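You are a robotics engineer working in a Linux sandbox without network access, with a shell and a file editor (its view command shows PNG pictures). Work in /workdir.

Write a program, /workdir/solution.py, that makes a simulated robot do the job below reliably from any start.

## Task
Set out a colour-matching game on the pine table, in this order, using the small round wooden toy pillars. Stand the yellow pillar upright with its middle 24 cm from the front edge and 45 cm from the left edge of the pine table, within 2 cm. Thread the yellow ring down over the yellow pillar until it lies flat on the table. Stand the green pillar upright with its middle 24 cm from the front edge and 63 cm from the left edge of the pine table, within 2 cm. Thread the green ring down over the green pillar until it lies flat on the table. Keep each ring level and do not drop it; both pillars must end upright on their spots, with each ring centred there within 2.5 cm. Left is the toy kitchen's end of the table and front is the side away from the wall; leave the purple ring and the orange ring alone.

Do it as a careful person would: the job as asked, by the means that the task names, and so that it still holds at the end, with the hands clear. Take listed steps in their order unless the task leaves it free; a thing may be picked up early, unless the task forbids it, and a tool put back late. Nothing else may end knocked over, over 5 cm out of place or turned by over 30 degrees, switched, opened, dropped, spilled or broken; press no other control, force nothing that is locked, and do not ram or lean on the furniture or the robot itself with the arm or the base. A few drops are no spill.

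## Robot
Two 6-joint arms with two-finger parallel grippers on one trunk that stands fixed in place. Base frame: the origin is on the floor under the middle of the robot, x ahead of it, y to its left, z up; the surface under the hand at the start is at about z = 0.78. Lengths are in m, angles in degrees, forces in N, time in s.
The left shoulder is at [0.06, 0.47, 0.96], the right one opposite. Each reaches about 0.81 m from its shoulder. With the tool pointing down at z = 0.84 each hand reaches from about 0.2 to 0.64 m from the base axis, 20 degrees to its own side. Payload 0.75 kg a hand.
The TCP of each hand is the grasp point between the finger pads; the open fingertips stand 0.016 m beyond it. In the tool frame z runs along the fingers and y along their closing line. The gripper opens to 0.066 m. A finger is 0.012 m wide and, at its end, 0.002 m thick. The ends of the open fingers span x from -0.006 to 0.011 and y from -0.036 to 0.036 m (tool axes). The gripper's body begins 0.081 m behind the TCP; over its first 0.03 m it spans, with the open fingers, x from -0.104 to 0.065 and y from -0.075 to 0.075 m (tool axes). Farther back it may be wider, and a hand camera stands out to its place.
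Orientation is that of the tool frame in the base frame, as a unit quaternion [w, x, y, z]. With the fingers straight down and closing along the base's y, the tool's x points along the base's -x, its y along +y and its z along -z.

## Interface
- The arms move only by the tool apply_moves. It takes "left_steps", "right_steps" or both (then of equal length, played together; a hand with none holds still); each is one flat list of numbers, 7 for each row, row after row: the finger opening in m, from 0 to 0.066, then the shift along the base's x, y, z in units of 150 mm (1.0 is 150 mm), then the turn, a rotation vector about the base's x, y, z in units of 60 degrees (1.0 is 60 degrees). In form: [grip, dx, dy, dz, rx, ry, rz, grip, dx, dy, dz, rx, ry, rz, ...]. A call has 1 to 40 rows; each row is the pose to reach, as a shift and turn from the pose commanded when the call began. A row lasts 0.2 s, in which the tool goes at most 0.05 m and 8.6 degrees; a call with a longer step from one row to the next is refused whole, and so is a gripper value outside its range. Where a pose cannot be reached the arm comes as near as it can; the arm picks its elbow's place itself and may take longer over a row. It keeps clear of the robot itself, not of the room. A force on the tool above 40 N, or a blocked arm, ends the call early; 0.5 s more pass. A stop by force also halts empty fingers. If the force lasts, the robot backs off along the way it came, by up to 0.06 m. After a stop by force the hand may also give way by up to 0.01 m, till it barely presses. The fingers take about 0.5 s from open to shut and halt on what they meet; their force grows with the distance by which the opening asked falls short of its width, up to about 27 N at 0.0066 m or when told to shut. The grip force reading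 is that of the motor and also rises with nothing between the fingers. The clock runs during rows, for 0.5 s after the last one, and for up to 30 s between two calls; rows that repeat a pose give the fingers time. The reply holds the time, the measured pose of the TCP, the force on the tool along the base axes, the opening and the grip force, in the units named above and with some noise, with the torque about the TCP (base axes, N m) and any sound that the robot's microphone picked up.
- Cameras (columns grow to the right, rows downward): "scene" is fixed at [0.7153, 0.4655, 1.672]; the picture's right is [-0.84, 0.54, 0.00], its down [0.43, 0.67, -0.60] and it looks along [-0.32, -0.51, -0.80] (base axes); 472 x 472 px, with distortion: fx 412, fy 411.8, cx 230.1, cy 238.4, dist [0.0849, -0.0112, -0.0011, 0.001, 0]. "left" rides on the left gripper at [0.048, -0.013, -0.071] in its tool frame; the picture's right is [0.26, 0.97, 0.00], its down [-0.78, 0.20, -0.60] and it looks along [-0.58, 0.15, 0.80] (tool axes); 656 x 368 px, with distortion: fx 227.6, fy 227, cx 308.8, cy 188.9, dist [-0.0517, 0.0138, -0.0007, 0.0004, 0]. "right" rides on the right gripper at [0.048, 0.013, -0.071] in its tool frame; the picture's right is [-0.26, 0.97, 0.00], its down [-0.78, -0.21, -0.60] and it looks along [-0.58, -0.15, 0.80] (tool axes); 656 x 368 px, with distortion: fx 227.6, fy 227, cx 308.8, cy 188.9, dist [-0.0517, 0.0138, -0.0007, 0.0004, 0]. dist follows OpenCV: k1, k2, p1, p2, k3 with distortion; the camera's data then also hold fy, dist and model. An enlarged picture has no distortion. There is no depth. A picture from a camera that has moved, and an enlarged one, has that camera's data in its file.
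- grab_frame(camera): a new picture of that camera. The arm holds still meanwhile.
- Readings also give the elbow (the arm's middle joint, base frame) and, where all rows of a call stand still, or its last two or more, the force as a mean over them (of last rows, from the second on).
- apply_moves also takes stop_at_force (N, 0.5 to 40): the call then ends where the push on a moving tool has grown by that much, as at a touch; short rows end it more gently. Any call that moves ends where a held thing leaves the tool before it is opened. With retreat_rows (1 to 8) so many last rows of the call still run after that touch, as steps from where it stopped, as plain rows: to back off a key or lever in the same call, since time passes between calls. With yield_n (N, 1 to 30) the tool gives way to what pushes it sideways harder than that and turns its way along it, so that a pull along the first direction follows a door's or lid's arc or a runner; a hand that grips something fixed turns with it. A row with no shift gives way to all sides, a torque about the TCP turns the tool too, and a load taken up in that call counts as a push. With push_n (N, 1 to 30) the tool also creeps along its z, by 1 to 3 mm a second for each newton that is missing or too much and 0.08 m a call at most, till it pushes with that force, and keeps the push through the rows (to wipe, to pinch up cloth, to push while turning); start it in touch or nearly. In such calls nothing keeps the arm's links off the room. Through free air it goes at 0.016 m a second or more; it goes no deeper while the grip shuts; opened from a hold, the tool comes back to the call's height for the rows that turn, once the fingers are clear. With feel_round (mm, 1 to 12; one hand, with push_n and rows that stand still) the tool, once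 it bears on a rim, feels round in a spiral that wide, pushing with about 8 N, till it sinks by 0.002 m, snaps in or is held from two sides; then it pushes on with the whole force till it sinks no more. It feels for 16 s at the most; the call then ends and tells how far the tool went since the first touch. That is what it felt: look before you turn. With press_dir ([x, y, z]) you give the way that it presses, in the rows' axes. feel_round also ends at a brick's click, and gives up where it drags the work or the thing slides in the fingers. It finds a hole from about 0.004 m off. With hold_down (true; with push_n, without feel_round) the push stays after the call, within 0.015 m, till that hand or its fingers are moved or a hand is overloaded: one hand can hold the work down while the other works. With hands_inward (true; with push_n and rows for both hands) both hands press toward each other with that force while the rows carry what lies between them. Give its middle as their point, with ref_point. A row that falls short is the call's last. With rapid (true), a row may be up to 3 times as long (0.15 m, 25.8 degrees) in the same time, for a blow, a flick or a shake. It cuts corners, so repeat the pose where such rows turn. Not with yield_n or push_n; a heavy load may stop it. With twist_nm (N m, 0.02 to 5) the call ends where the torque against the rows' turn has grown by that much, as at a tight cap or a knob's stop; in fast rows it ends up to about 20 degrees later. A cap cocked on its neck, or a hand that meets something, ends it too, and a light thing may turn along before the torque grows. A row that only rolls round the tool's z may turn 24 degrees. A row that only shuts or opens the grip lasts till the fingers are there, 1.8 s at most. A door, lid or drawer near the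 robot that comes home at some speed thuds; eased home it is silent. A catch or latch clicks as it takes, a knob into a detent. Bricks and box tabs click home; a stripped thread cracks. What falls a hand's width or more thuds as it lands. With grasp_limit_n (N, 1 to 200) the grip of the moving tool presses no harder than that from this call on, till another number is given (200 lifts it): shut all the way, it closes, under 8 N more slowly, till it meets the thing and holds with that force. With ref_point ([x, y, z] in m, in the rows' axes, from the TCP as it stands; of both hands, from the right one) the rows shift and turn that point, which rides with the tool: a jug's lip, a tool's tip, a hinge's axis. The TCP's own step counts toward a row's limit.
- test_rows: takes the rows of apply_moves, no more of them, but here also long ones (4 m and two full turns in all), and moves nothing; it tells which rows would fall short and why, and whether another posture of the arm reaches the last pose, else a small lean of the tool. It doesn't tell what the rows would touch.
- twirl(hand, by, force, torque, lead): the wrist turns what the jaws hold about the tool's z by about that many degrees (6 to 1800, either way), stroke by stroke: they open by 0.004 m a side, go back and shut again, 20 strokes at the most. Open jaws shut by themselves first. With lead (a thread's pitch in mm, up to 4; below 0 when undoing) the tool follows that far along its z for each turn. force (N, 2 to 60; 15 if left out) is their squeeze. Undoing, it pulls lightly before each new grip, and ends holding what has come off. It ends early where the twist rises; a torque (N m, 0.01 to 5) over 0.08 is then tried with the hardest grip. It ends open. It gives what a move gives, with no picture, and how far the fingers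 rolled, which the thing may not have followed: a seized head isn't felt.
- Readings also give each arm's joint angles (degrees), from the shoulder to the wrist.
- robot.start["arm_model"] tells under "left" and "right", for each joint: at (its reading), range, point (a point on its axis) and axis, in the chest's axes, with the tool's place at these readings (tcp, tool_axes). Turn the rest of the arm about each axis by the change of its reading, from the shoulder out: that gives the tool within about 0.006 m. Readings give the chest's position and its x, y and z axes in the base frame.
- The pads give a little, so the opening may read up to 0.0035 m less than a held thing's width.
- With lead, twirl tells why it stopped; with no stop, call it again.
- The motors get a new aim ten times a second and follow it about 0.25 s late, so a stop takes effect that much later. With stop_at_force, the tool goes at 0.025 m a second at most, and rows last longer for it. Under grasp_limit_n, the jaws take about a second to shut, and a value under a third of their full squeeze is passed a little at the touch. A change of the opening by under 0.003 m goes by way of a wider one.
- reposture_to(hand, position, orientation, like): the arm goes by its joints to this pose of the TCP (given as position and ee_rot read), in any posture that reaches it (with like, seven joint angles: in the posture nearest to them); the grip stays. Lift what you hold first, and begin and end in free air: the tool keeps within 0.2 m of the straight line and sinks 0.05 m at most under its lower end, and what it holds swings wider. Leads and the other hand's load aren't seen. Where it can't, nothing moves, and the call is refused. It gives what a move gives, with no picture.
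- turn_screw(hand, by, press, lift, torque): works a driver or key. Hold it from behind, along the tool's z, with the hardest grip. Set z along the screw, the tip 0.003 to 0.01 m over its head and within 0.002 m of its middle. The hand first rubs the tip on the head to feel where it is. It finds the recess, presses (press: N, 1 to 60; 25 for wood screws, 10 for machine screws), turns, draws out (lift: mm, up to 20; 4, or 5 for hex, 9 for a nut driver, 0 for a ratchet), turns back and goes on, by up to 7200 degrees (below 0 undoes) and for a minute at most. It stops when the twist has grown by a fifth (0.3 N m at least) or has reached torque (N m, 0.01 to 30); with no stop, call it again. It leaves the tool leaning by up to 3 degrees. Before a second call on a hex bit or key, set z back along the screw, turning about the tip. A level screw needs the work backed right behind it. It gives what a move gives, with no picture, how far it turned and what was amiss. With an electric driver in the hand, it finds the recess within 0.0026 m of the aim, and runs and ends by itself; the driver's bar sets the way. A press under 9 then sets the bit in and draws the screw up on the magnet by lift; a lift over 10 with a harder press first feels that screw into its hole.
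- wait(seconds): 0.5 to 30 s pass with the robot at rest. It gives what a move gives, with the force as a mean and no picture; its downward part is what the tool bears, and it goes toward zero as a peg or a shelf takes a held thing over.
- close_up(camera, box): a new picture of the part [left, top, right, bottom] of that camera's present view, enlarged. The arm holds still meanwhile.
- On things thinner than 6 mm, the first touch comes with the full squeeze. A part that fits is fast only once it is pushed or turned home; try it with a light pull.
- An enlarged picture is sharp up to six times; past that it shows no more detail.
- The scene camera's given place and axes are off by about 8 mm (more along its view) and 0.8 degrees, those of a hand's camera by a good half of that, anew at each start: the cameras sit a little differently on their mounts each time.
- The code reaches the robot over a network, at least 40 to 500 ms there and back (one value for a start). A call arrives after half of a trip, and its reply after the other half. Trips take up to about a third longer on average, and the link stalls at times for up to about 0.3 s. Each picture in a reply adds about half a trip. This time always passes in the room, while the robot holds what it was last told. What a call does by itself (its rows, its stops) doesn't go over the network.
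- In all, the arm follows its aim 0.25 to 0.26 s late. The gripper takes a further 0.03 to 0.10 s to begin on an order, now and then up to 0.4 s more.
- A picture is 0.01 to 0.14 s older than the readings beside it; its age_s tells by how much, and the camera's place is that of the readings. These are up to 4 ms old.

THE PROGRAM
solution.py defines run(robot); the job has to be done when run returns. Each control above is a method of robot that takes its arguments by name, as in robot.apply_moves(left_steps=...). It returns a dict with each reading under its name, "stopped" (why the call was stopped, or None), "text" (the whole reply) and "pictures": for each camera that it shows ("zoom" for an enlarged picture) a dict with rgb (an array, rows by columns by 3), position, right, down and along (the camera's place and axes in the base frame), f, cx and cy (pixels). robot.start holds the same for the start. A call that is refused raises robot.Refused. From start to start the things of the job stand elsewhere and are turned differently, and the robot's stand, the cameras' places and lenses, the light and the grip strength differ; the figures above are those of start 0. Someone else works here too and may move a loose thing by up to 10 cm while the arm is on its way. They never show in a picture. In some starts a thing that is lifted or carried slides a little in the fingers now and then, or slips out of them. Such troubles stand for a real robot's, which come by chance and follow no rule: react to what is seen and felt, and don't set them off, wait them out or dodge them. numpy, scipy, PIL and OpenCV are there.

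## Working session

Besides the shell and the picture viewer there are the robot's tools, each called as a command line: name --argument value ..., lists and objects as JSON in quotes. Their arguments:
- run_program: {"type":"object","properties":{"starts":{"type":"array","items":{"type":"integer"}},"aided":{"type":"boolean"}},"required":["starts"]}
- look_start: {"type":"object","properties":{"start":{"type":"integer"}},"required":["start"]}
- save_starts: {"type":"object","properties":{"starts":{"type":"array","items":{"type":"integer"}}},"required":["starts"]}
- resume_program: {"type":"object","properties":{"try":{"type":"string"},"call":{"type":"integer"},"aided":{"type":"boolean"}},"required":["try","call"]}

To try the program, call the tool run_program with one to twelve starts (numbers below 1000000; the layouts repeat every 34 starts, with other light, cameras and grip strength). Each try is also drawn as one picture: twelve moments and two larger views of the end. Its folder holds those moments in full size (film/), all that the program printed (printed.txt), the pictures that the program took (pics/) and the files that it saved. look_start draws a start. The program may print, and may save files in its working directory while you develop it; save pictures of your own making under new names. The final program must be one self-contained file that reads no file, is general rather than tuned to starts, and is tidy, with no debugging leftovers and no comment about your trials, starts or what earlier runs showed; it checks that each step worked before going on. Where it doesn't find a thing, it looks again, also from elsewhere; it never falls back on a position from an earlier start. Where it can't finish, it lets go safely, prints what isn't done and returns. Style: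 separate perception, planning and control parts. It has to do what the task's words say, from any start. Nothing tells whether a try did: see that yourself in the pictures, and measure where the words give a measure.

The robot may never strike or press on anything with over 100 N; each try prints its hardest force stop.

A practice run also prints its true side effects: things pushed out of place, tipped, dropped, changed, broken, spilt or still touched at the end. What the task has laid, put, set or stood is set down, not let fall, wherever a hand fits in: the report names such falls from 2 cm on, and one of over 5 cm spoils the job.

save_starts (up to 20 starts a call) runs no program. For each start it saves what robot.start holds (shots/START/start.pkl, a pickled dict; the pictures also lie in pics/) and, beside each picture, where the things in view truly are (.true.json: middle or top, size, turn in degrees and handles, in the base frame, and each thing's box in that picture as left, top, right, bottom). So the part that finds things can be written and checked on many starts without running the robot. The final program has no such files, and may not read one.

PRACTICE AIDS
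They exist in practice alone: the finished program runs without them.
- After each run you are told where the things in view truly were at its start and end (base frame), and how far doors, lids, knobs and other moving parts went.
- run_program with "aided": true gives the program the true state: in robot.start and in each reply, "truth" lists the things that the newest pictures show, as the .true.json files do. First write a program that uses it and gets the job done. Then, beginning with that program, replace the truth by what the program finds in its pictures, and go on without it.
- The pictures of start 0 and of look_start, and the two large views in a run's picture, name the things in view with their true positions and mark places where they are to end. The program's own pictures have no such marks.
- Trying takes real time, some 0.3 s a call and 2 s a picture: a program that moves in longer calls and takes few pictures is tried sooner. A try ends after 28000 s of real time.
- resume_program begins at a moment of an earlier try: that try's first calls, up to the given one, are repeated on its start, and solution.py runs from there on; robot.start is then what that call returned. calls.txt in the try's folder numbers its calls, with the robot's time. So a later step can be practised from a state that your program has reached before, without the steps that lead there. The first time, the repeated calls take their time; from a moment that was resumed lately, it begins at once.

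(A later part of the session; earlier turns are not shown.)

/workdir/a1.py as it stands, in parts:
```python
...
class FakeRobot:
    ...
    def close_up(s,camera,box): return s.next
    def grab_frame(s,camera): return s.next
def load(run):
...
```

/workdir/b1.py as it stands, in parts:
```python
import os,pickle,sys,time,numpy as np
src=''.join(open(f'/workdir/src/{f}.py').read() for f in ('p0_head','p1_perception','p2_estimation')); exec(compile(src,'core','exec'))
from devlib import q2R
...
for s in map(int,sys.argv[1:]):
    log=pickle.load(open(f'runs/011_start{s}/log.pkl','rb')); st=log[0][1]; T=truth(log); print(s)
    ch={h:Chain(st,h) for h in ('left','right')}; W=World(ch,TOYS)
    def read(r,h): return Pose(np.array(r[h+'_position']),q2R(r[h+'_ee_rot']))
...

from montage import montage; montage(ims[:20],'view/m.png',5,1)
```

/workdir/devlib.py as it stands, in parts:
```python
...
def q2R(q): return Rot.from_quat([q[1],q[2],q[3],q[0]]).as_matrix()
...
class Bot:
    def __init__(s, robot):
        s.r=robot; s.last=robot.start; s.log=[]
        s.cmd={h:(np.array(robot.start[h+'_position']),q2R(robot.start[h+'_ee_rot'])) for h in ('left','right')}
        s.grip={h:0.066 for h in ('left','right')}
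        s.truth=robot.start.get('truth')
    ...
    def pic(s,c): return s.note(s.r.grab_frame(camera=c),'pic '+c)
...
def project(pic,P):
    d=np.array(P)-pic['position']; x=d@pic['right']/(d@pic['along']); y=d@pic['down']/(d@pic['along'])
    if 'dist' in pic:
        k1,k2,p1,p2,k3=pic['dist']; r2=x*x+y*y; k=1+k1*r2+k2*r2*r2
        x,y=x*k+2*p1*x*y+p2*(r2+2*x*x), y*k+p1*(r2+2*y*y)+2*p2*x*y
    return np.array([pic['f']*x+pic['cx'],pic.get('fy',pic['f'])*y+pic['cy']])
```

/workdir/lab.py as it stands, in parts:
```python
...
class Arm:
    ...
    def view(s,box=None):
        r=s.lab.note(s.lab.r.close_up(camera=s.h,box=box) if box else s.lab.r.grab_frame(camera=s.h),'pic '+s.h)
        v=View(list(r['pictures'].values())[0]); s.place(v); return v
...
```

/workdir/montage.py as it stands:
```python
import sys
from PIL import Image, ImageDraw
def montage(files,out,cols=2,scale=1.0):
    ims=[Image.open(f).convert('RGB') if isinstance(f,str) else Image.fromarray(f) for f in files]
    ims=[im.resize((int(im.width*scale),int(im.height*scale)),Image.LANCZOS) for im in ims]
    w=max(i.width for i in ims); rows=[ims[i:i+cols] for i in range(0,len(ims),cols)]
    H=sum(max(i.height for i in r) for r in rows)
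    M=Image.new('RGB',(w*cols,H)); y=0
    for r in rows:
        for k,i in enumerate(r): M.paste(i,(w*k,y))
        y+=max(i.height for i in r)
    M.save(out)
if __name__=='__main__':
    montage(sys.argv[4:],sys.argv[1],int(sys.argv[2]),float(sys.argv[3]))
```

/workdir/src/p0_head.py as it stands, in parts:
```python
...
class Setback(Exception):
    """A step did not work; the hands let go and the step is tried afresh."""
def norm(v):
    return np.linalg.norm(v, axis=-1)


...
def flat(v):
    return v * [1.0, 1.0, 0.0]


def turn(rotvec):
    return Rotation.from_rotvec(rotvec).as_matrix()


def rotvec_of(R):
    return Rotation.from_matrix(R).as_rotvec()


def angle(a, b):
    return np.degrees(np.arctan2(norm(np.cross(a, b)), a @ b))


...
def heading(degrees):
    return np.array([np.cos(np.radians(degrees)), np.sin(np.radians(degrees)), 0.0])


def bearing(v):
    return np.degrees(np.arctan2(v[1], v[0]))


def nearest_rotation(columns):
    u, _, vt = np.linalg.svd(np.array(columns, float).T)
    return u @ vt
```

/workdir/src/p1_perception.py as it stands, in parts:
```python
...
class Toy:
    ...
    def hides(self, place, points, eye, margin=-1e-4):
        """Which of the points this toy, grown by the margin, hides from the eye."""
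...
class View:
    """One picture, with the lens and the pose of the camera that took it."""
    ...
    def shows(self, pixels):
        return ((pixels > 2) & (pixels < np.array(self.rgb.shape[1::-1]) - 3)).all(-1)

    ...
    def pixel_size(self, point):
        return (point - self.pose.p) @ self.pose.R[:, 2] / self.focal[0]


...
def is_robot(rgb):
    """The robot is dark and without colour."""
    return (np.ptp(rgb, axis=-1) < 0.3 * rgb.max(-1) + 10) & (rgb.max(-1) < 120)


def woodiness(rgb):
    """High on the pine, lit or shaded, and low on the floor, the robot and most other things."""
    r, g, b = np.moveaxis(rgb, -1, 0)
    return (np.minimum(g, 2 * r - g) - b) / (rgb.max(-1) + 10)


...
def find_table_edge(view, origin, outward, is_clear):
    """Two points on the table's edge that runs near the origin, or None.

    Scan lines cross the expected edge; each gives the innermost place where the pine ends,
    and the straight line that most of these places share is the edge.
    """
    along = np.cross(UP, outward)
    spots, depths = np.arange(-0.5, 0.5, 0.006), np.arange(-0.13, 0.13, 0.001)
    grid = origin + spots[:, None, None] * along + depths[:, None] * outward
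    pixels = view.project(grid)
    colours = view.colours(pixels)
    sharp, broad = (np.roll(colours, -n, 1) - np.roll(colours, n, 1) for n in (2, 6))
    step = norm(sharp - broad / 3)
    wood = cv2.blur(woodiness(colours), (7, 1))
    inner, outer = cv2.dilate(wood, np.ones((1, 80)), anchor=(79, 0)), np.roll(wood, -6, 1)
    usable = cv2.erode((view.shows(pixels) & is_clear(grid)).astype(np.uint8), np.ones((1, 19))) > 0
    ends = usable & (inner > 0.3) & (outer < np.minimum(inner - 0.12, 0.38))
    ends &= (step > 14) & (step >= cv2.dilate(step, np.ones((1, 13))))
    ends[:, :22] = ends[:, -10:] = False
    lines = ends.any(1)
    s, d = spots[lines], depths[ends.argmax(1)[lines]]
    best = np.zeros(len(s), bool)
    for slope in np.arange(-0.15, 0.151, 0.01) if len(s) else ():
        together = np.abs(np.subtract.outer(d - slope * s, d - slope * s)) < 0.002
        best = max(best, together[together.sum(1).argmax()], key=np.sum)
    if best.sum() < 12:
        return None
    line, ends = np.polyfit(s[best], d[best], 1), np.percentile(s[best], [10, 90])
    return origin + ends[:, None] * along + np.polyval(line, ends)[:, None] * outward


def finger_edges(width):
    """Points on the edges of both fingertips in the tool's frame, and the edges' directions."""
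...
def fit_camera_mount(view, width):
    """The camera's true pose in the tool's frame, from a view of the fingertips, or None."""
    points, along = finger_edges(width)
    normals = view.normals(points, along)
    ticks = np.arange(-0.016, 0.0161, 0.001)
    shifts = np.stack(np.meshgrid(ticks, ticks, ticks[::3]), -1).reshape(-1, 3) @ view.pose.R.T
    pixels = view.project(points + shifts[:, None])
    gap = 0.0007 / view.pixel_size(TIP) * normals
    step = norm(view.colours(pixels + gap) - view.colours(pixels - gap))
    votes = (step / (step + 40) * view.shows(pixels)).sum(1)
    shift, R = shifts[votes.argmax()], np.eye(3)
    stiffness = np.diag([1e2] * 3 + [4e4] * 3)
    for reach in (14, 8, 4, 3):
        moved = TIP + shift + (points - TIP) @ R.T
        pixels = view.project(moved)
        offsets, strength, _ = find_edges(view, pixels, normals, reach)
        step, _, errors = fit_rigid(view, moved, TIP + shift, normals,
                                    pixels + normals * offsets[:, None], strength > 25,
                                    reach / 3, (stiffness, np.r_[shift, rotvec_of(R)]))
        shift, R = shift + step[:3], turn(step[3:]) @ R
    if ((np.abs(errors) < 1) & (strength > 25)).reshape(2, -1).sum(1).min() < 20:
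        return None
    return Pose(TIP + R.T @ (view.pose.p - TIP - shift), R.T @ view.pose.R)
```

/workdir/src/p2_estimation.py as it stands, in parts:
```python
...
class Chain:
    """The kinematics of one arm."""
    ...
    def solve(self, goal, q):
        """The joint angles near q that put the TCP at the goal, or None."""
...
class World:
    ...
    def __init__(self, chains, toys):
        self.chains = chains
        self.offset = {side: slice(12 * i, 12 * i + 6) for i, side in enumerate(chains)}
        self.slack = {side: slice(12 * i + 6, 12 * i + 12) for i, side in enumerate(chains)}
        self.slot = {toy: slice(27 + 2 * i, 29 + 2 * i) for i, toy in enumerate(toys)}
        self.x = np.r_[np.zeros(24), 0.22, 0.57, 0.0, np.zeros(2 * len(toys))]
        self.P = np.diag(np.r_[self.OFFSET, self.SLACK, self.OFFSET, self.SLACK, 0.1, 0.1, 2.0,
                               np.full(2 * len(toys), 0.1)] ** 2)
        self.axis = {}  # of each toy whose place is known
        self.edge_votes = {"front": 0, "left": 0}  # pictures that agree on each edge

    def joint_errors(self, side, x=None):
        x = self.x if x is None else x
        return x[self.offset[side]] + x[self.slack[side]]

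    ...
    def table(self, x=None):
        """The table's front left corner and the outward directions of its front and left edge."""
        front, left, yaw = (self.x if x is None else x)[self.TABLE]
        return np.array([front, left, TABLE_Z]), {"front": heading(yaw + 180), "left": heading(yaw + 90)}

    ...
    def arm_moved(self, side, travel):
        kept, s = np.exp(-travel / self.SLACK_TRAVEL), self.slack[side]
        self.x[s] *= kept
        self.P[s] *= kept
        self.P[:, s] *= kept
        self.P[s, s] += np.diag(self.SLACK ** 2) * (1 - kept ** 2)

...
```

```bash
cd /workdir; cat > b3.py <<'E'
import pickle,numpy as np
src=''.join(open(f'/workdir/src/{f}.py').read() for f in ('p0_head','p1_perception','p2_estimation')).replace("    if ((np.abs(errors) < 1) & (strength > 25)).reshape(2, -1).sum(1).min() < 20:","    DBG['m']=(view.project(TIP + shift + (points - TIP) @ R.T),((np.abs(errors) < 1) & (strength > 25)).reshape(2, -1).sum(1),shift*1000)\n    if 0:"); exec(compile(src,'core','exec'))
from montage import montage
from devlib import q2R
def campose(pic): return Pose(np.array(pic['position']),nearest_rotation([pic['right'],pic['down'],pic['along']]))
ims=[]
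for s in (4,9,10,13,18,21,25,32):
    L=pickle.load(open(f'runs/011_start{s}/log.pkl','rb')); st=L[0][1]
    for i,h in ((4,'left'),(5,'right')):
        p,R=np.array(st[h+'_position']),q2R(st[h+'_ee_rot']); c=campose(st['pictures'][h]); pic=L[i][1]['pictures']['zoom']
        fit_camera_mount(View(pic,Pose((c.p-p)@R,R.T@c.R)),0.0659); u,n,sh=DBG['m']; print(s,h,n,sh.round(1),pic['rgb'].shape)
        im=pic['rgb'].copy()
        for q in u: cv2.circle(im,tuple(int(x) for x in q),2,(255,0,255),-1)
        ims.append(im)
montage(ims,'view/m.png',4,0.55)
E
python3 b3.py
```

```text
4 left [35 31] [ 3.9  1.5 -2.3] (373, 656, 3)
4 right [36 33] [-3.3  0.8  7.5] (373, 656, 3)
9 left [32 33] [ 0.3  3.7 -1.4] (373, 656, 3)
9 right [36 28] [ 2.3 -2.1 -2.5] (373, 656, 3)
10 left [36 17] [ 6.  -5.2 -7.5] (373, 656, 3)
10 right [34 31] [3.1 1.6 0.9] (373, 656, 3)
13 left [35 31] [ 0.6 -1.1  1.3] (373, 656, 3)
13 right [34 28] [ 4.2 -0.1 -3.6] (373, 656, 3)
18 left [34 31] [ 4.5  0.9 -3.6] (373, 656, 3)
18 right [35 31] [0.9 1.  1.2] (373, 656, 3)
21 left [34 31] [ 8.2 -0.7  1.2] (373, 656, 3)
21 right [36 31] [-1.4 -4.   4.3] (373, 656, 3)
25 left [36 20] [10.7 -7.4 -1.6] (373, 656, 3)
25 right [36 32] [-3.9 -3.6  8.7] (373, 656, 3)
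32 left [36 27] [-0.3 -4.7  3.9] (373, 656, 3)
32 right [35 32] [0.8 0.2 0.7] (373, 656, 3)
```

View /workdir/view/m.png

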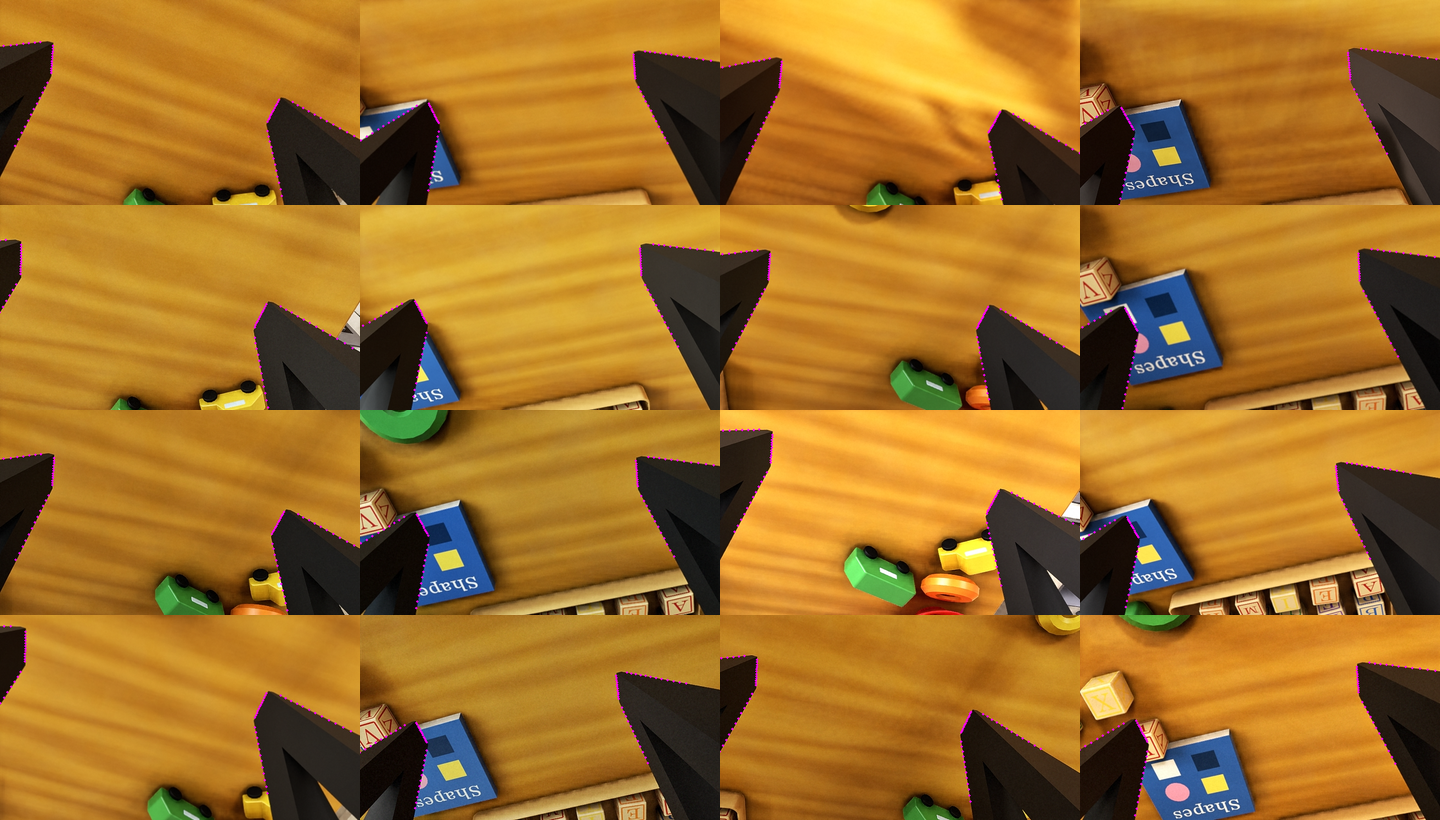

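```bash
cd /workdir; sed -i 's/reshape(2, -1).sum(1).min() < 20:/reshape(2, -1).sum(1).min() < 16:/' src/p1_perception.py; python3 b1.py 10 13 18 21 25 32 2>&1 | cut -c1-200
```

```text
10
 2 l 0.9s goal [-21 -23]  | yr 0.78 75/76/234 [ 12 -17   3] | yp 0.81 43/62/109 [-32  98   1] | left [-23.8 -23. ]
      gate fail [ 57.9 -89.9  -7.1   6.    2.1] [ 0.7  2.5  4.8 10.1 17.7]
 3 r 0.6s goal [-21 -23]  | gr 1.00 132/136/234 [  1 -14   2] | yp 1.00 57/69/113 [ 6  8 -7] | gp 1.00 95/99/111 [ 9 11 -9]
 7 l 0.8s goal [-21  -8]  | yr 0.97 177/198/236 [ -9 -12  -3] | front [-16.2 -15.1] | left [-8.2 -8.4]
 8 r 0.8s goal [-3 12]  | yr 1.00 192/215/232 [ 7 10 11] | gr 1.00 145/167/234 [7 2 2] | yp 1.00 108/113/113 [  0  11 -10] | gp 1.00 104/109/113 [  5   8 -10] | front [ 1.8 20. ]
final {'yellow ring': [2.7, 8.8], 'yellow pillar': [6.0, 9.9], 'green ring': [8.9, 5.2], 'green pillar': [7.1, 7.5]} [ 6.7 11.6]
13
 2 l 0.6s goal [37 -3]  | yr 0.99 147/167/236 [-3 -4  0] | left [  2.5 -10. ]
 3 r 0.4s goal [152  -1]  | yr 0.99 88/102/227 [ 1 10 15] | front [150.1 142.8]
 7 l 0.6s goal [164 -14]  | yr 1.00 142/181/234 [-4  4 -6] | left [-11.5  -8.2]
 8 r 0.6s goal [155 -18]  | yr 1.00 171/191/223 [-1 11  5] | gr 1.00 140/154/234 [12 -5 -2] | yp 1.00 103/112/113 [  6   2 -16] | gp 1.00 99/112/113 [  5  -3 -11] | front [154.8 140. ]
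      gate fail [  12.6 -185.9   -1.   -37.7   18.8] [ 0.3  0.6  5.   6.8 13.8]
      gate fail [ -6.3 182.4  -1.8  28.2 -19.3] [ 0.7  1.   1.  11.8  9.9]
final {'yellow ring': [2.5, -2.1], 'green ring': [-0.2, -5.3], 'yellow pillar': [1.1, -2.6], 'green pillar': [1.6, -5.0]} [149.1 -12.7]
18
 2 l 0.5s goal [ 31 -17]  | left [-17.3 -19. ]
 3 r 0.6s goal [ 31 -17]  | gr 1.00 135/153/234 [ 9 -1 -1]
 7 l 0.5s goal [-1 -5]  | yr 0.95 120/126/236 [ 5 -6  2] | front [-0.7 -0. ] | left [-6.4 -3.2]
 8 r 0.6s goal [-1 -4]  | gr 1.00 133/156/234 [4 9 3] | yp 1.00 102/112/113 [ 1 16 -9] | gp 1.00 110/113/113 [ 3 20 -9] | front [-1.5 -1.7]
final {'green ring': [0.8, -2.0], 'yellow ring': [0.9, 3.6], 'yellow pillar': [4.1, 2.8], 'green pillar': [3.3, 0.0]} [ 0.6 -1.5]
21
 2 l 0.4s goal [ 28 -24]  | left [-31.2 -28.3]
 7 l 0.3s goal [ 28 -12]  | left [-15.8 -18.9]
 8 r 0.3s goal [17 -8]  | gr 1.00 133/156/234 [-11   2  -3] | yp 1.00 95/113/113 [ 3  3 -1] | gp 1.00 110/113/113 [15  3 -7] | front [19.7 25.4]
final {'green ring': [5.3, 0.0], 'yellow pillar': [10.4, 5.2], 'green pillar': [9.6, 2.4], 'yellow ring': [9.3, 4.1]} [8.  2.5]
25
 2 l 0.4s goal [27 -3]  | yr 1.00 141/168/232 [13  3 -1] | left [-4.1  0. ]
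 7 l 0.4s goal [ 9 -7]  | yr 1.00 104/150/236 [ 6 -1 -1] | front [17.9 14.2]
 8 r 0.6s goal [ 9 -3]  | yr 1.00 178/194/228 [-5 -5 -8] | gr 1.00 132/142/225 [11 -4  0] | yp 1.00 99/112/113 [ 9  2 -6] | gp 1.00 108/111/113 [ 10   1 -11] | front [6.9 7.2]
final {'yellow ring': [2.2, 3.1], 'green ring': [5.2, -0.4], 'yellow pillar': [3.5, 1.6], 'green pillar': [4.5, 1.1]} [6.2 0. ]
32
 2 l 0.4s goal [-9 10]  | yr 0.94 164/194/234 [-18 -18 -10] | yp 1.00 63/69/107 [ 7  2 -5] | left [21.6  1.8]
 3 r 0.2s goal [-5 10]  | gr 1.00 147/153/234 [10  0 -2] | front [7.6 7.2]
 7 l 0.4s goal [7 4]  | yr 1.00 148/195/236 [11 10  5] | yp 0.72 96/107/113 [11  7 -6] | front [2.8 5.2] | left [2.9 0.9]
 8 r 0.3s goal [ 6 10]  | gr 1.00 148/170/234 [8 7 1] | yp 0.95 97/111/113 [  6  17 -10] | gp 0.88 102/112/113 [12  9 -8] | front [7.  6.2]
final {'yellow ring': [1.1, 7.0], 'yellow pillar': [5.8, 4.4], 'green ring': [3.7, 0.5], 'green pillar': [5.3, 2.3]} [2.3 1.2]
```

```bash
cd /workdir; python3 - <<'E'
s=open('src/p1_perception.py').read()
s=s.replace('''    spots, depths = np.arange(-0.5, 0.5, 0.006), np.arange(-0.13, 0.13, 0.001)''','''    spots, depths = np.arange(-0.45, 0.45, 0.006), np.arange(-0.16, 0.20, 0.001)''')
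s=s.replace('''    ends &= (step > 14)''','''    pine_beyond = np.cumsum(((wood > 0.45) & usable)[:, ::-1], 1)[:, ::-1]
    ends &= np.roll(pine_beyond, -6, 1) < 8
    ends &= (step > 14)''')
s=s.replace("if best.sum() < 12:","if best.sum() < 15:")
open('src/p1_perception.py','w').write(s)
E
python3 b1.py 4 9 13 25 2>&1 | cut -c1-200 | grep -v '^ [23]'
```

```text
4
 7 l 0.3s goal [5 6]  | yr 0.93 167/191/238 [ 8  7 -4] | front [14.7 10.3] | left [4.4 5.2]
 8 r 0.4s goal [-2 -3]  | yr 1.00 186/203/227 [24  2  7] | gr 1.00 139/159/230 [ 0  4 -3] | yp 1.00 95/104/113 [ 3  0 -1] | gp 0.92 96/113/113 [ 0  0 -8] | front [ -5.4 -20.5]
final {'yellow ring': [7.5, 1.4], 'green ring': [4.8, -1.9], 'yellow pillar': [6.8, -0.9], 'green pillar': [5.6, -2.4]} [4.5 0.2]
9
 7 l 0.5s goal [ 6 -9]  | front [13.9 10.8] | left [-8.  -6.3]
 8 r 0.5s goal [  3 -10]  | yr 1.00 205/220/228 [22  4  8] | gr 0.94 159/164/234 [-4  3 -3] | yp 1.00 92/112/113 [ 9  3 -8] | gp 0.79 108/111/113 [ 6  0 -8] | front [ -1.9 -19.2]
final {'yellow ring': [8.0, 1.9], 'green ring': [4.2, -1.1], 'yellow pillar': [6.9, -0.3], 'green pillar': [6.4, -0.3]} [ 4.4 -5.9]
13
      gate fail [166.1 164.7] [2.7 2.5]
 7 l 0.6s goal [ -2 -12]  | yr 1.00 143/184/234 [-4  4 -5] | front [-0.8 -0.5] | left [-11.3  -7.8]
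      gate fail [-24.7 -34.6] [2.5 3. ]
 8 r 0.6s goal [ 11 -11]  | yr 1.00 169/191/223 [-1 10  5] | gr 1.00 140/153/234 [10 -4 -2] | yp 1.00 104/112/113 [  5   4 -16] | gp 1.00 100/112/113 [  3  -1 -11] | front [-0.   1.4]
      gate fail [  1.2   3.8  -4.2 -10.  -10.8] [0.7 1.1 1.1 8.3 9.6]
      gate fail [  10.3 -186.4   -1.2  -39.1   13.2] [ 0.3  0.6  4.9  6.7 13.4]
      gate fail [ -4.5 180.9  -2.1  29.1 -20.7] [ 0.7  1.   1.1 11.9  9.9]
final {'yellow ring': [1.9, -2.0], 'green ring': [-1.1, -4.0], 'yellow pillar': [0.5, -2.2], 'green pillar': [1.0, -4.5]} [ 6.9 -9.2]
25
 7 l 0.5s goal [10 -3]  | yr 1.00 104/150/236 [ 4 -3 -1] | front [17.5 14. ]
 8 r 0.6s goal [ 9 -4]  | yr 1.00 178/194/228 [-5 -5 -8] | gr 1.00 132/143/225 [11 -4  0] | yp 1.00 99/112/113 [10  1 -6] | gp 1.00 109/113/113 [ 10   1 -10] | front [6.7 6.6]
final {'yellow ring': [2.2, 3.1], 'green ring': [5.2, -0.4], 'yellow pillar': [3.5, 1.6], 'green pillar': [4.5, 1.1]} [6.1 1.1]
```

```bash
cd /workdir/src; cat > p3_planning.py <<'E'
# ---------------------------------------------------------------------------------------------
# Planning
# ---------------------------------------------------------------------------------------------

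# A way to hold a toy: the hand's pose about the toy's middle, the opening to come in with, and the
# least and the most opening that a good hold can have.
Grip = namedtuple("Grip", "pose opening widths")
# Upright cylinders to keep clear of: middles on the table, radii, and heights of their tops.
Obstacles = namedtuple("Obstacles", "middles radii tops")
Option = namedtuple("Option", "cost side pose grip")

TRAVEL_HEIGHT = 0.09
YAWS = np.arange(0, 360, 15)


def leaning(lean, back=heading(0)):
    """Tool axes with a level closing line, leaning toward the camera's side, which faces back."""
    sin, cos = np.sin(np.radians(lean)), np.cos(np.radians(lean))
    x, z = cos * back - sin * UP, -sin * back - cos * UP
    return np.array([x, np.cross(z, x), z]).T


def waist_grip(pillar, lean):
    """Round the middle of a pillar."""
    width = 2 * pillar.radius
    return Grip(Pose(np.zeros(3), leaning(lean)), width + 0.024, (width - 0.008, width + 0.003))


def chord_grip(ring, lean):
    """Across a ring's outside, short of its middle, so that the hole stays free."""
    chord = OPEN / 2 - 0.0025
    back = np.sqrt(ring.radius ** 2 - chord ** 2) + 0.005
    height = 0.006 if ring.radius < 0.04 else 0.011
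    return Grip(Pose(np.array([back, 0, height - ring.half]), leaning(lean)), OPEN, (0.040, 0.064))


def wall_grip(ring, lean):
    """Across a ring's wall, with one finger in the hole."""
    wall = ring.radius - BORE
    middle = np.array([0, BORE + wall / 2, 0.0])
    return Grip(Pose(middle, leaning(lean)), wall + 0.016, (wall - 0.007, wall + 0.006))


def shifted(pose, shift):
    return Pose(pose.p + shift, pose.R)


def backed_off(pose, height=TRAVEL_HEIGHT):
    """The pose drawn back along the fingers until their tips are at this height."""
    return shifted(pose, pose.R[:, 2] * min(0, (TABLE_Z + height - pose.p[2]) / pose.R[2, 2]))


def between(a, b, share):
    return Pose(a.p + (b.p - a.p) * share, turn(rotvec_of(b.R @ a.R.T) * share) @ a.R)


def hand_points(opening):
    """Points on the fingers and the underside of the hand, seen from the fingertips' middle."""
    points = [[x, side * (opening / 2 + y), -h]
              for h in np.arange(0, 0.08, 0.012) for side in (1, -1)
              for x in (-0.005 - 0.35 * h, 0, 0.005 + 0.2 * h) for y in (0.1 * h, 0.002 + 0.45 * h)]
    for xs, half, h in (((-0.02, 0.035), 0.075, 0.091), ((0.035, 0.068), 0.03, 0.084),
                        ((0.035, 0.068), 0.03, 0.12), ((-0.108, -0.03), 0.025, 0.111)):
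        points += [[x, y, -h] for x in np.linspace(*xs, 4) for y in np.linspace(-half, half, 7)]
    return np.array(points)


def clearance(points, obstacles):
    """The least distance from any of the points to any of the obstacles."""
    beside = norm(points[:, None, :2] - obstacles.middles[:, :2]) - obstacles.radii
    return np.maximum(beside, points[:, 2:] - obstacles.tops).min(initial=1.0)


def footprint(toy, centre):
    """Points round the underside of a toy."""
    return centre - UP * toy.half + toy.radius * np.array([heading(a) for a in range(0, 360, 15)])


class Planner:
    """Chooses grips, carrying heights and free spots from what the world holds."""

    def __init__(self, world):
        self.world = world
        x, y = np.meshgrid(np.arange(0.15, 0.66, 0.008), np.arange(-0.5, 0.66, 0.008))
        self.cells = np.c_[x.ravel(), y.ravel(), np.full(x.size, TABLE_Z)]
        self.bare, self.covered = np.zeros((2, x.size), bool)

    def map_clutter(self, view, is_clear):
        """Note where a view shows bare pine, and where it shows something other than the toys."""
        pixels = view.project(self.cells)
        colours = view.colours(pixels)
        seen = view.shows(pixels) & is_clear(self.cells) & ~is_robot(colours)
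        for toy in self.world.axis:
            place = self.world.place(toy)
            near = seen & (norm(self.cells - place.centre) < 0.14)
            seen[near] = ~toy.hides(place, self.cells[near], view.pose.p, 0.015)
        self.bare |= seen & (woodiness(colours) > 0.36)
        self.covered |= seen

    def on_table(self, points, margin):
        corner, outward = self.world.table()
        return np.all([(points - corner) @ out < -margin for out in outward.values()], 0)

    def clutter(self, near, span):
        cells = self.cells[self.covered & ~self.bare & self.on_table(self.cells, 0.03)
                           & (norm(self.cells - near) < span)]
        return Obstacles(cells, np.full(len(cells), 0.005), np.full(len(cells), TABLE_Z + 0.04))

    def toys(self, *excepted):
        rows = []
        for toy in self.world.axis.keys() - set(excepted):
            centre, axis = self.world.place(toy)
            radius = toy.radius if axis[2] > 0.7 else np.hypot(toy.radius, toy.half)
            rows.append([*centre, radius, 2 * centre[2] - TABLE_Z])
        rows = np.reshape(rows, (-1, 5))
        return Obstacles(rows[:, :3], rows[:, 3], rows[:, 4])

    def strain(self, side, pose):
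        """How awkward a pose is for an arm: 0 when easy, infinite when too near a limit."""
        chain = self.world.chains[side]
        wrist = pose.p - 0.216 * pose.R[:, 2] - chain.shoulder
        if norm(wrist) > 0.6:
            return np.inf
        swing = (bearing(pose.R[:, 0]) - bearing(-wrist) + 180) % 360 - 180
        q = chain.solve(shifted(pose, -pose.R @ TIP), np.array([-bearing(wrist), 20, 70, 0, 90, swing]))
        if q is None:
            return np.inf
        spare = min((q - chain.limits[:, 0]).min(), (chain.limits[:, 1] - q).min(),
                    q[2] - 18, q[4] - 18, 100 - abs(q[3]), 150 - abs(q[5]))
        return np.inf if spare < 3 else max(0, 1 - spare / 25) ** 2

    def best_yaw(self, side, grip, centre, excepted, yaws=YAWS, raised=TRAVEL_HEIGHT):
        """The best way to turn a grip about the upright through the centre, or None."""
        toys, clutter = self.toys(*excepted), self.clutter(centre, 0.15)
        hand, ranked = hand_points(grip.opening), []
        to_shoulder = flat(self.world.chains[side].shoulder - centre)
        for yaw in yaws:
            R = turn(UP * np.radians(yaw))
            pose = Pose(centre + R @ grip.pose.p, R @ grip.pose.R)
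            points = pose.p + hand @ pose.R.T
            room = clearance(points, toys)
            if room > 0.005 and points[:, 2].min() > TABLE_Z + 0.001:
                cost = (angle(flat(pose.R[:, 0]), to_shoulder) / 70) ** 2 + 4 * max(0, 1 - room / 0.025) ** 2
                ranked.append((cost + 3 * (clearance(points, clutter) < 0.008), pose))
        best = None
        for cost, pose in sorted(ranked, key=lambda entry: entry[0]):
            if best and cost >= best.cost:
                break
            cost += 2 * max(self.strain(side, pose), self.strain(side, backed_off(pose, raised)))
            if cost < (best.cost if best else np.inf):
                best = Option(cost, side, pose, grip)
        return best

    def pick(self, toy, grips, target, excepted=(), raised=TRAVEL_HEIGHT):
        """The best way for one hand to take a toy that it can also set down at the target."""
        centre, axis = self.world.place(toy)
        options = []
        for side in self.world.chains:
            for rank, grip in enumerate(grips):
                end, yaws = grip, YAWS
                if axis[2] < 0.7:
                    end, yaws = self.stood_up(grip), bearing(axis) + np.array([0, 180])
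                take = self.best_yaw(side, grip, centre, (toy,), yaws)
                leave = take and self.best_yaw(side, end, target + UP * toy.half, (toy, *excepted),
                                               raised=raised)
                if leave:
                    options.append(take._replace(cost=take.cost + leave.cost + 0.4 * rank))
        return min(options, key=lambda option: option.cost, default=None)

    @staticmethod
    def stood_up(grip):
        """The grip on a lying pillar once the hand has swung the pillar upright."""
        swing = turn(np.array([0, np.pi / 2, 0]) * np.sign(grip.pose.R[0, 2]))
        return grip._replace(pose=Pose(swing @ grip.pose.p, swing @ grip.pose.R))

    def carrying_height(self, toy, start, end, opening, offset):
        """The least lift at which the toy and the hand pass everything between two poses."""
        toys, clutter = self.toys(toy), self.clutter((start.p + end.p) / 2, 0.35)
        hand = hand_points(opening)
        poses = [between(start, end, share) for share in np.linspace(0, 1, 14)]
        load = np.concatenate([footprint(toy, pose.p + pose.R @ offset) for pose in poses])
        points = np.concatenate([load] + [pose.p + hand @ pose.R.T for pose in poses])
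        for lift in (0.012, 0.036, 0.046):
            if clearance(points + UP * lift, toys) > 0.008 and clearance(load + UP * lift, clutter) > 0.003:
                return lift
        return 0.072

    def free_spots(self, toy, near, avoid=()):
        """Spots with room for the toy, the nearest first, away from the given (point, distance)s."""
        spots = self.cells[::3]
        spots = spots[self.on_table(spots, toy.radius + 0.015) & (norm(spots - near) < 0.25)]
        for point, distance in avoid:
            spots = spots[norm(flat(spots - point)) > distance]
        toys, clutter = self.toys(toy), self.clutter(near, 0.35)
        for spot in spots[np.argsort(norm(spots - near))]:
            if min(clearance(spot[None], toys) - 0.015, clearance(spot[None], clutter)) > toy.radius + 0.015:
                yield spot

    def two_handed(self, ring, pillar, start):
        """The best pair of facing chord grips to take a ring from the start down over a pillar."""
        end = flat(self.world.place(pillar).centre) + UP * start[2]
        choices = []
        for side in self.world.chains:
            options = []
            for yaw in np.arange(-45, 46, 15) + 90 * np.sign(self.world.chains[side].shoulder[1]):
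                for lean in (30, 38):
                    grip = chord_grip(ring, lean)
                    take = self.best_yaw(side, grip, start, (ring,), [yaw])
                    leave = take and self.best_yaw(side, grip, end, (ring,), [yaw])
                    if leave:
                        options.append(take._replace(cost=take.cost + leave.cost + (lean - 30) / 20))
            choices.append(options)
        pairs = [(a.cost + b.cost + (angle(flat(a.pose.R[:, 0]), -flat(b.pose.R[:, 0])) / 20) ** 2, a, b)
                 for a in choices[0] for b in choices[1]]
        return min(pairs, key=lambda pair: pair[0], default=None)


E
cat > p4_control.py <<'E'
# ---------------------------------------------------------------------------------------------
# Control
# ---------------------------------------------------------------------------------------------

class Arm:
    """One arm with its hand and camera.

    Friction lets each joint trail its aim by a dead band. Moves aim that much beyond the goal,
    and the middle and the width of each band are learned from where the joints come to rest.
    """

    def __init__(self, robot, side, world):
        self.robot, self.side, self.world = robot, side, world
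        self.chain = world.chains[side]
        self.band = np.array([0.22, 1.15, 0.65, 0.25, 0.4, 0.28])
        self.sag = np.array([0.0, -0.2, 1.0, 0.0, -0.4, 0.0])
        self.opening = OPEN
        self.q = None
        self.read(robot.start)
        self.command = self.chain.tcp(self.q)
        picture = robot.start["pictures"][side]
        axes = nearest_rotation([picture["right"], picture["down"], picture["along"]])
        self.mount = Pose((picture["position"] - self.command.p) @ self.command.R, self.command.R.T @ axes)
        self.lens = View(picture, self.mount)

    def read(self, reply):
        w, x, y, z = reply[f"{self.side}_ee_rot"]
        tcp = Pose(np.array(reply[f"{self.side}_position"]), Rotation.from_quat([x, y, z, w]).as_matrix())
        rough = np.array(reply[f"{self.side}_joint angles"], float)[Chain.JOINTS]
        fine = self.chain.solve(tcp, rough)
        before, self.q = self.q, rough if fine is None else fine
        self.width = reply[f"{self.side}_width"]
        if before is not None:
            self.world.arm_moved(self.side, np.abs(self.q - before).max())

    @property
    def pose(self):
        tcp = self.world.tcp(self.side, self.q)
        return shifted(tcp, tcp.R @ TIP)

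    def camera(self, x=None):
        tcp = self.world.tcp(self.side, self.q, x)
        return Pose(tcp.p + tcp.R @ self.mount.p, tcp.R @ self.mount.R)

    def view(self, points=None, margin=0.0):
        """A new picture; of just these points and the margin round them, if any are given."""
        if points is None:
            return View(self.robot.grab_frame(camera=self.side)["pictures"][self.side], self.camera())
        self.lens.pose = self.camera()
        pixels, size = self.lens.project(points), np.array(self.lens.rgb.shape[1::-1])
        pad = margin / self.lens.pixel_size(points.mean(0))
        low, high = np.maximum(pixels.min(0) - pad, 0), np.minimum(pixels.max(0) + pad, size)
        if (high - low).min() < 20:
            return self.view()
        spare = np.maximum(size[1] / 2 - (high - low), 0) / 2
        box = np.r_[np.maximum(low - spare, 0), np.minimum(high + spare, size)]
        reply = self.robot.close_up(camera=self.side, box=[int(v) for v in box])
        return View(reply["pictures"]["zoom"], self.camera())

    def is_clear(self, points):
        """Which points the camera sees past the front of the fingertips."""
        rays = (points - self.camera().p) @ self.pose.R
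        return self.mount.p[0] + rays[..., 0] / np.maximum(rays[..., 2], 1e-6) * (
            TIP[2] - self.mount.p[2]) > 0.008

    def calibrate(self):
        """Find where the camera sits on the hand; False if the fingertips could not be made out."""
        tcp = self.world.tcp(self.side, self.q)
        view = self.view(tcp.p + finger_edges(self.width)[0][[0, 11, 36, 47]] @ tcp.R.T, 0.024)
        view.pose = self.mount
        mount = fit_camera_mount(view, self.width)
        self.mount = mount or self.mount
        return mount is not None

    def aims(self, path):
        """The joint aims that take the hand through the poses, and each joint's last direction."""
        errors = self.world.joint_errors(self.side)
        q, at, directions, aims = self.q, self.q, np.zeros(6), []
        for pose in path:
            q = self.chain.solve(shifted(pose, -pose.R @ TIP), q + errors)
            if q is None:
                raise Setback(f"the {self.side} arm cannot reach")
            q = q - errors
            moves = np.abs(q - at) > 0.04
            directions, at = np.where(moves, np.sign(q - at), directions), np.where(moves, q, at)
            aims.append(at + directions * self.band - self.sag)
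        return aims, directions

    def rows(self, aims):
        """The rows that send the joints to these aims, and the pose that they leave commanded."""
        poses = [self.chain.tcp(aim) for aim in aims]
        rows = [np.r_[self.opening, (pose.p - self.command.p) / 0.15,
                      np.degrees(rotvec_of(pose.R @ self.command.R.T)) / 60] for pose in poses]
        return [float(v) for v in np.ravel(rows)], poses[-1]

    def learn(self, before, rest, directions):
        miss = self.q - (rest + self.sag)
        told = (directions != 0) & (((self.q - before) * directions > 0.08) | (miss * directions < 0))
        miss = np.clip(miss, -1, 1) * told
        self.sag += 0.7 * miss
        self.band = np.maximum(0.05, self.band - 0.15 * miss * directions)


class Rig:
    """Plays moves on one arm or on both together."""

    def __init__(self, robot, world):
        self.robot = robot
        self.arms = {side: Arm(robot, side, world) for side in world.chains}

    def _play(self, aims, **options):
        rows = {arm: arm.rows(aims[arm]) for arm in aims}
        try:
            reply = self.robot.apply_moves(**{f"{arm.side}_steps": rows[arm][0] for arm in rows}, **options)
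        except self.robot.Refused as refusal:
            raise Setback(f"a move was refused ({refusal})") from refusal
        for arm in self.arms.values():
            arm.read(reply)
        for arm in aims:
            arm.command = arm.chain.tcp(arm.q - arm.sag) if reply["stopped"] else rows[arm][1]
        if reply["stopped"]:
            raise Setback(f"a move was stopped ({reply['stopped']})")

    def move(self, routes, step=0.03, learn=True):
        """Take each arm through its list of poses; the lists are equally long."""
        paths = {arm: [arm.pose] for arm in routes}
        for goals in zip(*routes.values()):
            legs = [(path[-1], goal) for path, goal in zip(paths.values(), goals)]
            count = max(int(max(norm(b.p - a.p) / step, norm(rotvec_of(b.R @ a.R.T)) / 0.09)) + 1
                        for a, b in legs)
            for path, (a, b) in zip(paths.values(), legs):
                path += [between(a, b, (i + 1) / count) for i in range(count)]
        plans = {arm: arm.aims(path[1:]) for arm, path in paths.items()}
        before = {arm: arm.q for arm in routes}
        rests = {arm: aims[-1] - directions * arm.band for arm, (aims, directions) in plans.items()}
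        aims = {arm: plans[arm][0] + [plans[arm][0][-1]] * 2 + [rests[arm]] for arm in routes}
        for first in range(0, len(next(iter(aims.values()))), 40):
            self._play({arm: aims[arm][first:first + 40] for arm in aims})
        for arm in routes if learn else ():
            arm.learn(before[arm], rests[arm], plans[arm][1])

    def settle(self, goals, tolerance=0.0012, step=0.015, tries=3):
        """Move to the poses and correct until the hands are within the tolerance."""
        for _ in range(tries):
            self.move({arm: [goal] for arm, goal in goals.items()}, step)
            if all(norm(arm.pose.p - goal.p) < tolerance for arm, goal in goals.items()):
                break

    def travel(self, goals):
        """Move empty hands to the poses, above everything on the table."""
        self.move({arm: [backed_off(arm.pose), backed_off(goal), goal] for arm, goal in goals.items()}, 0.035)

    def fingers(self, openings, **options):
        """Open or shut hands while the arms hold still."""
        for arm, opening in openings.items():
            arm.opening = opening
        reply = self.robot.apply_moves(
            **{f"{arm.side}_steps": [arm.opening] + [0.0] * 6 for arm in openings}, **options)
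        for arm in self.arms.values():
            arm.read(reply)


E
```

```text
(no output)
```

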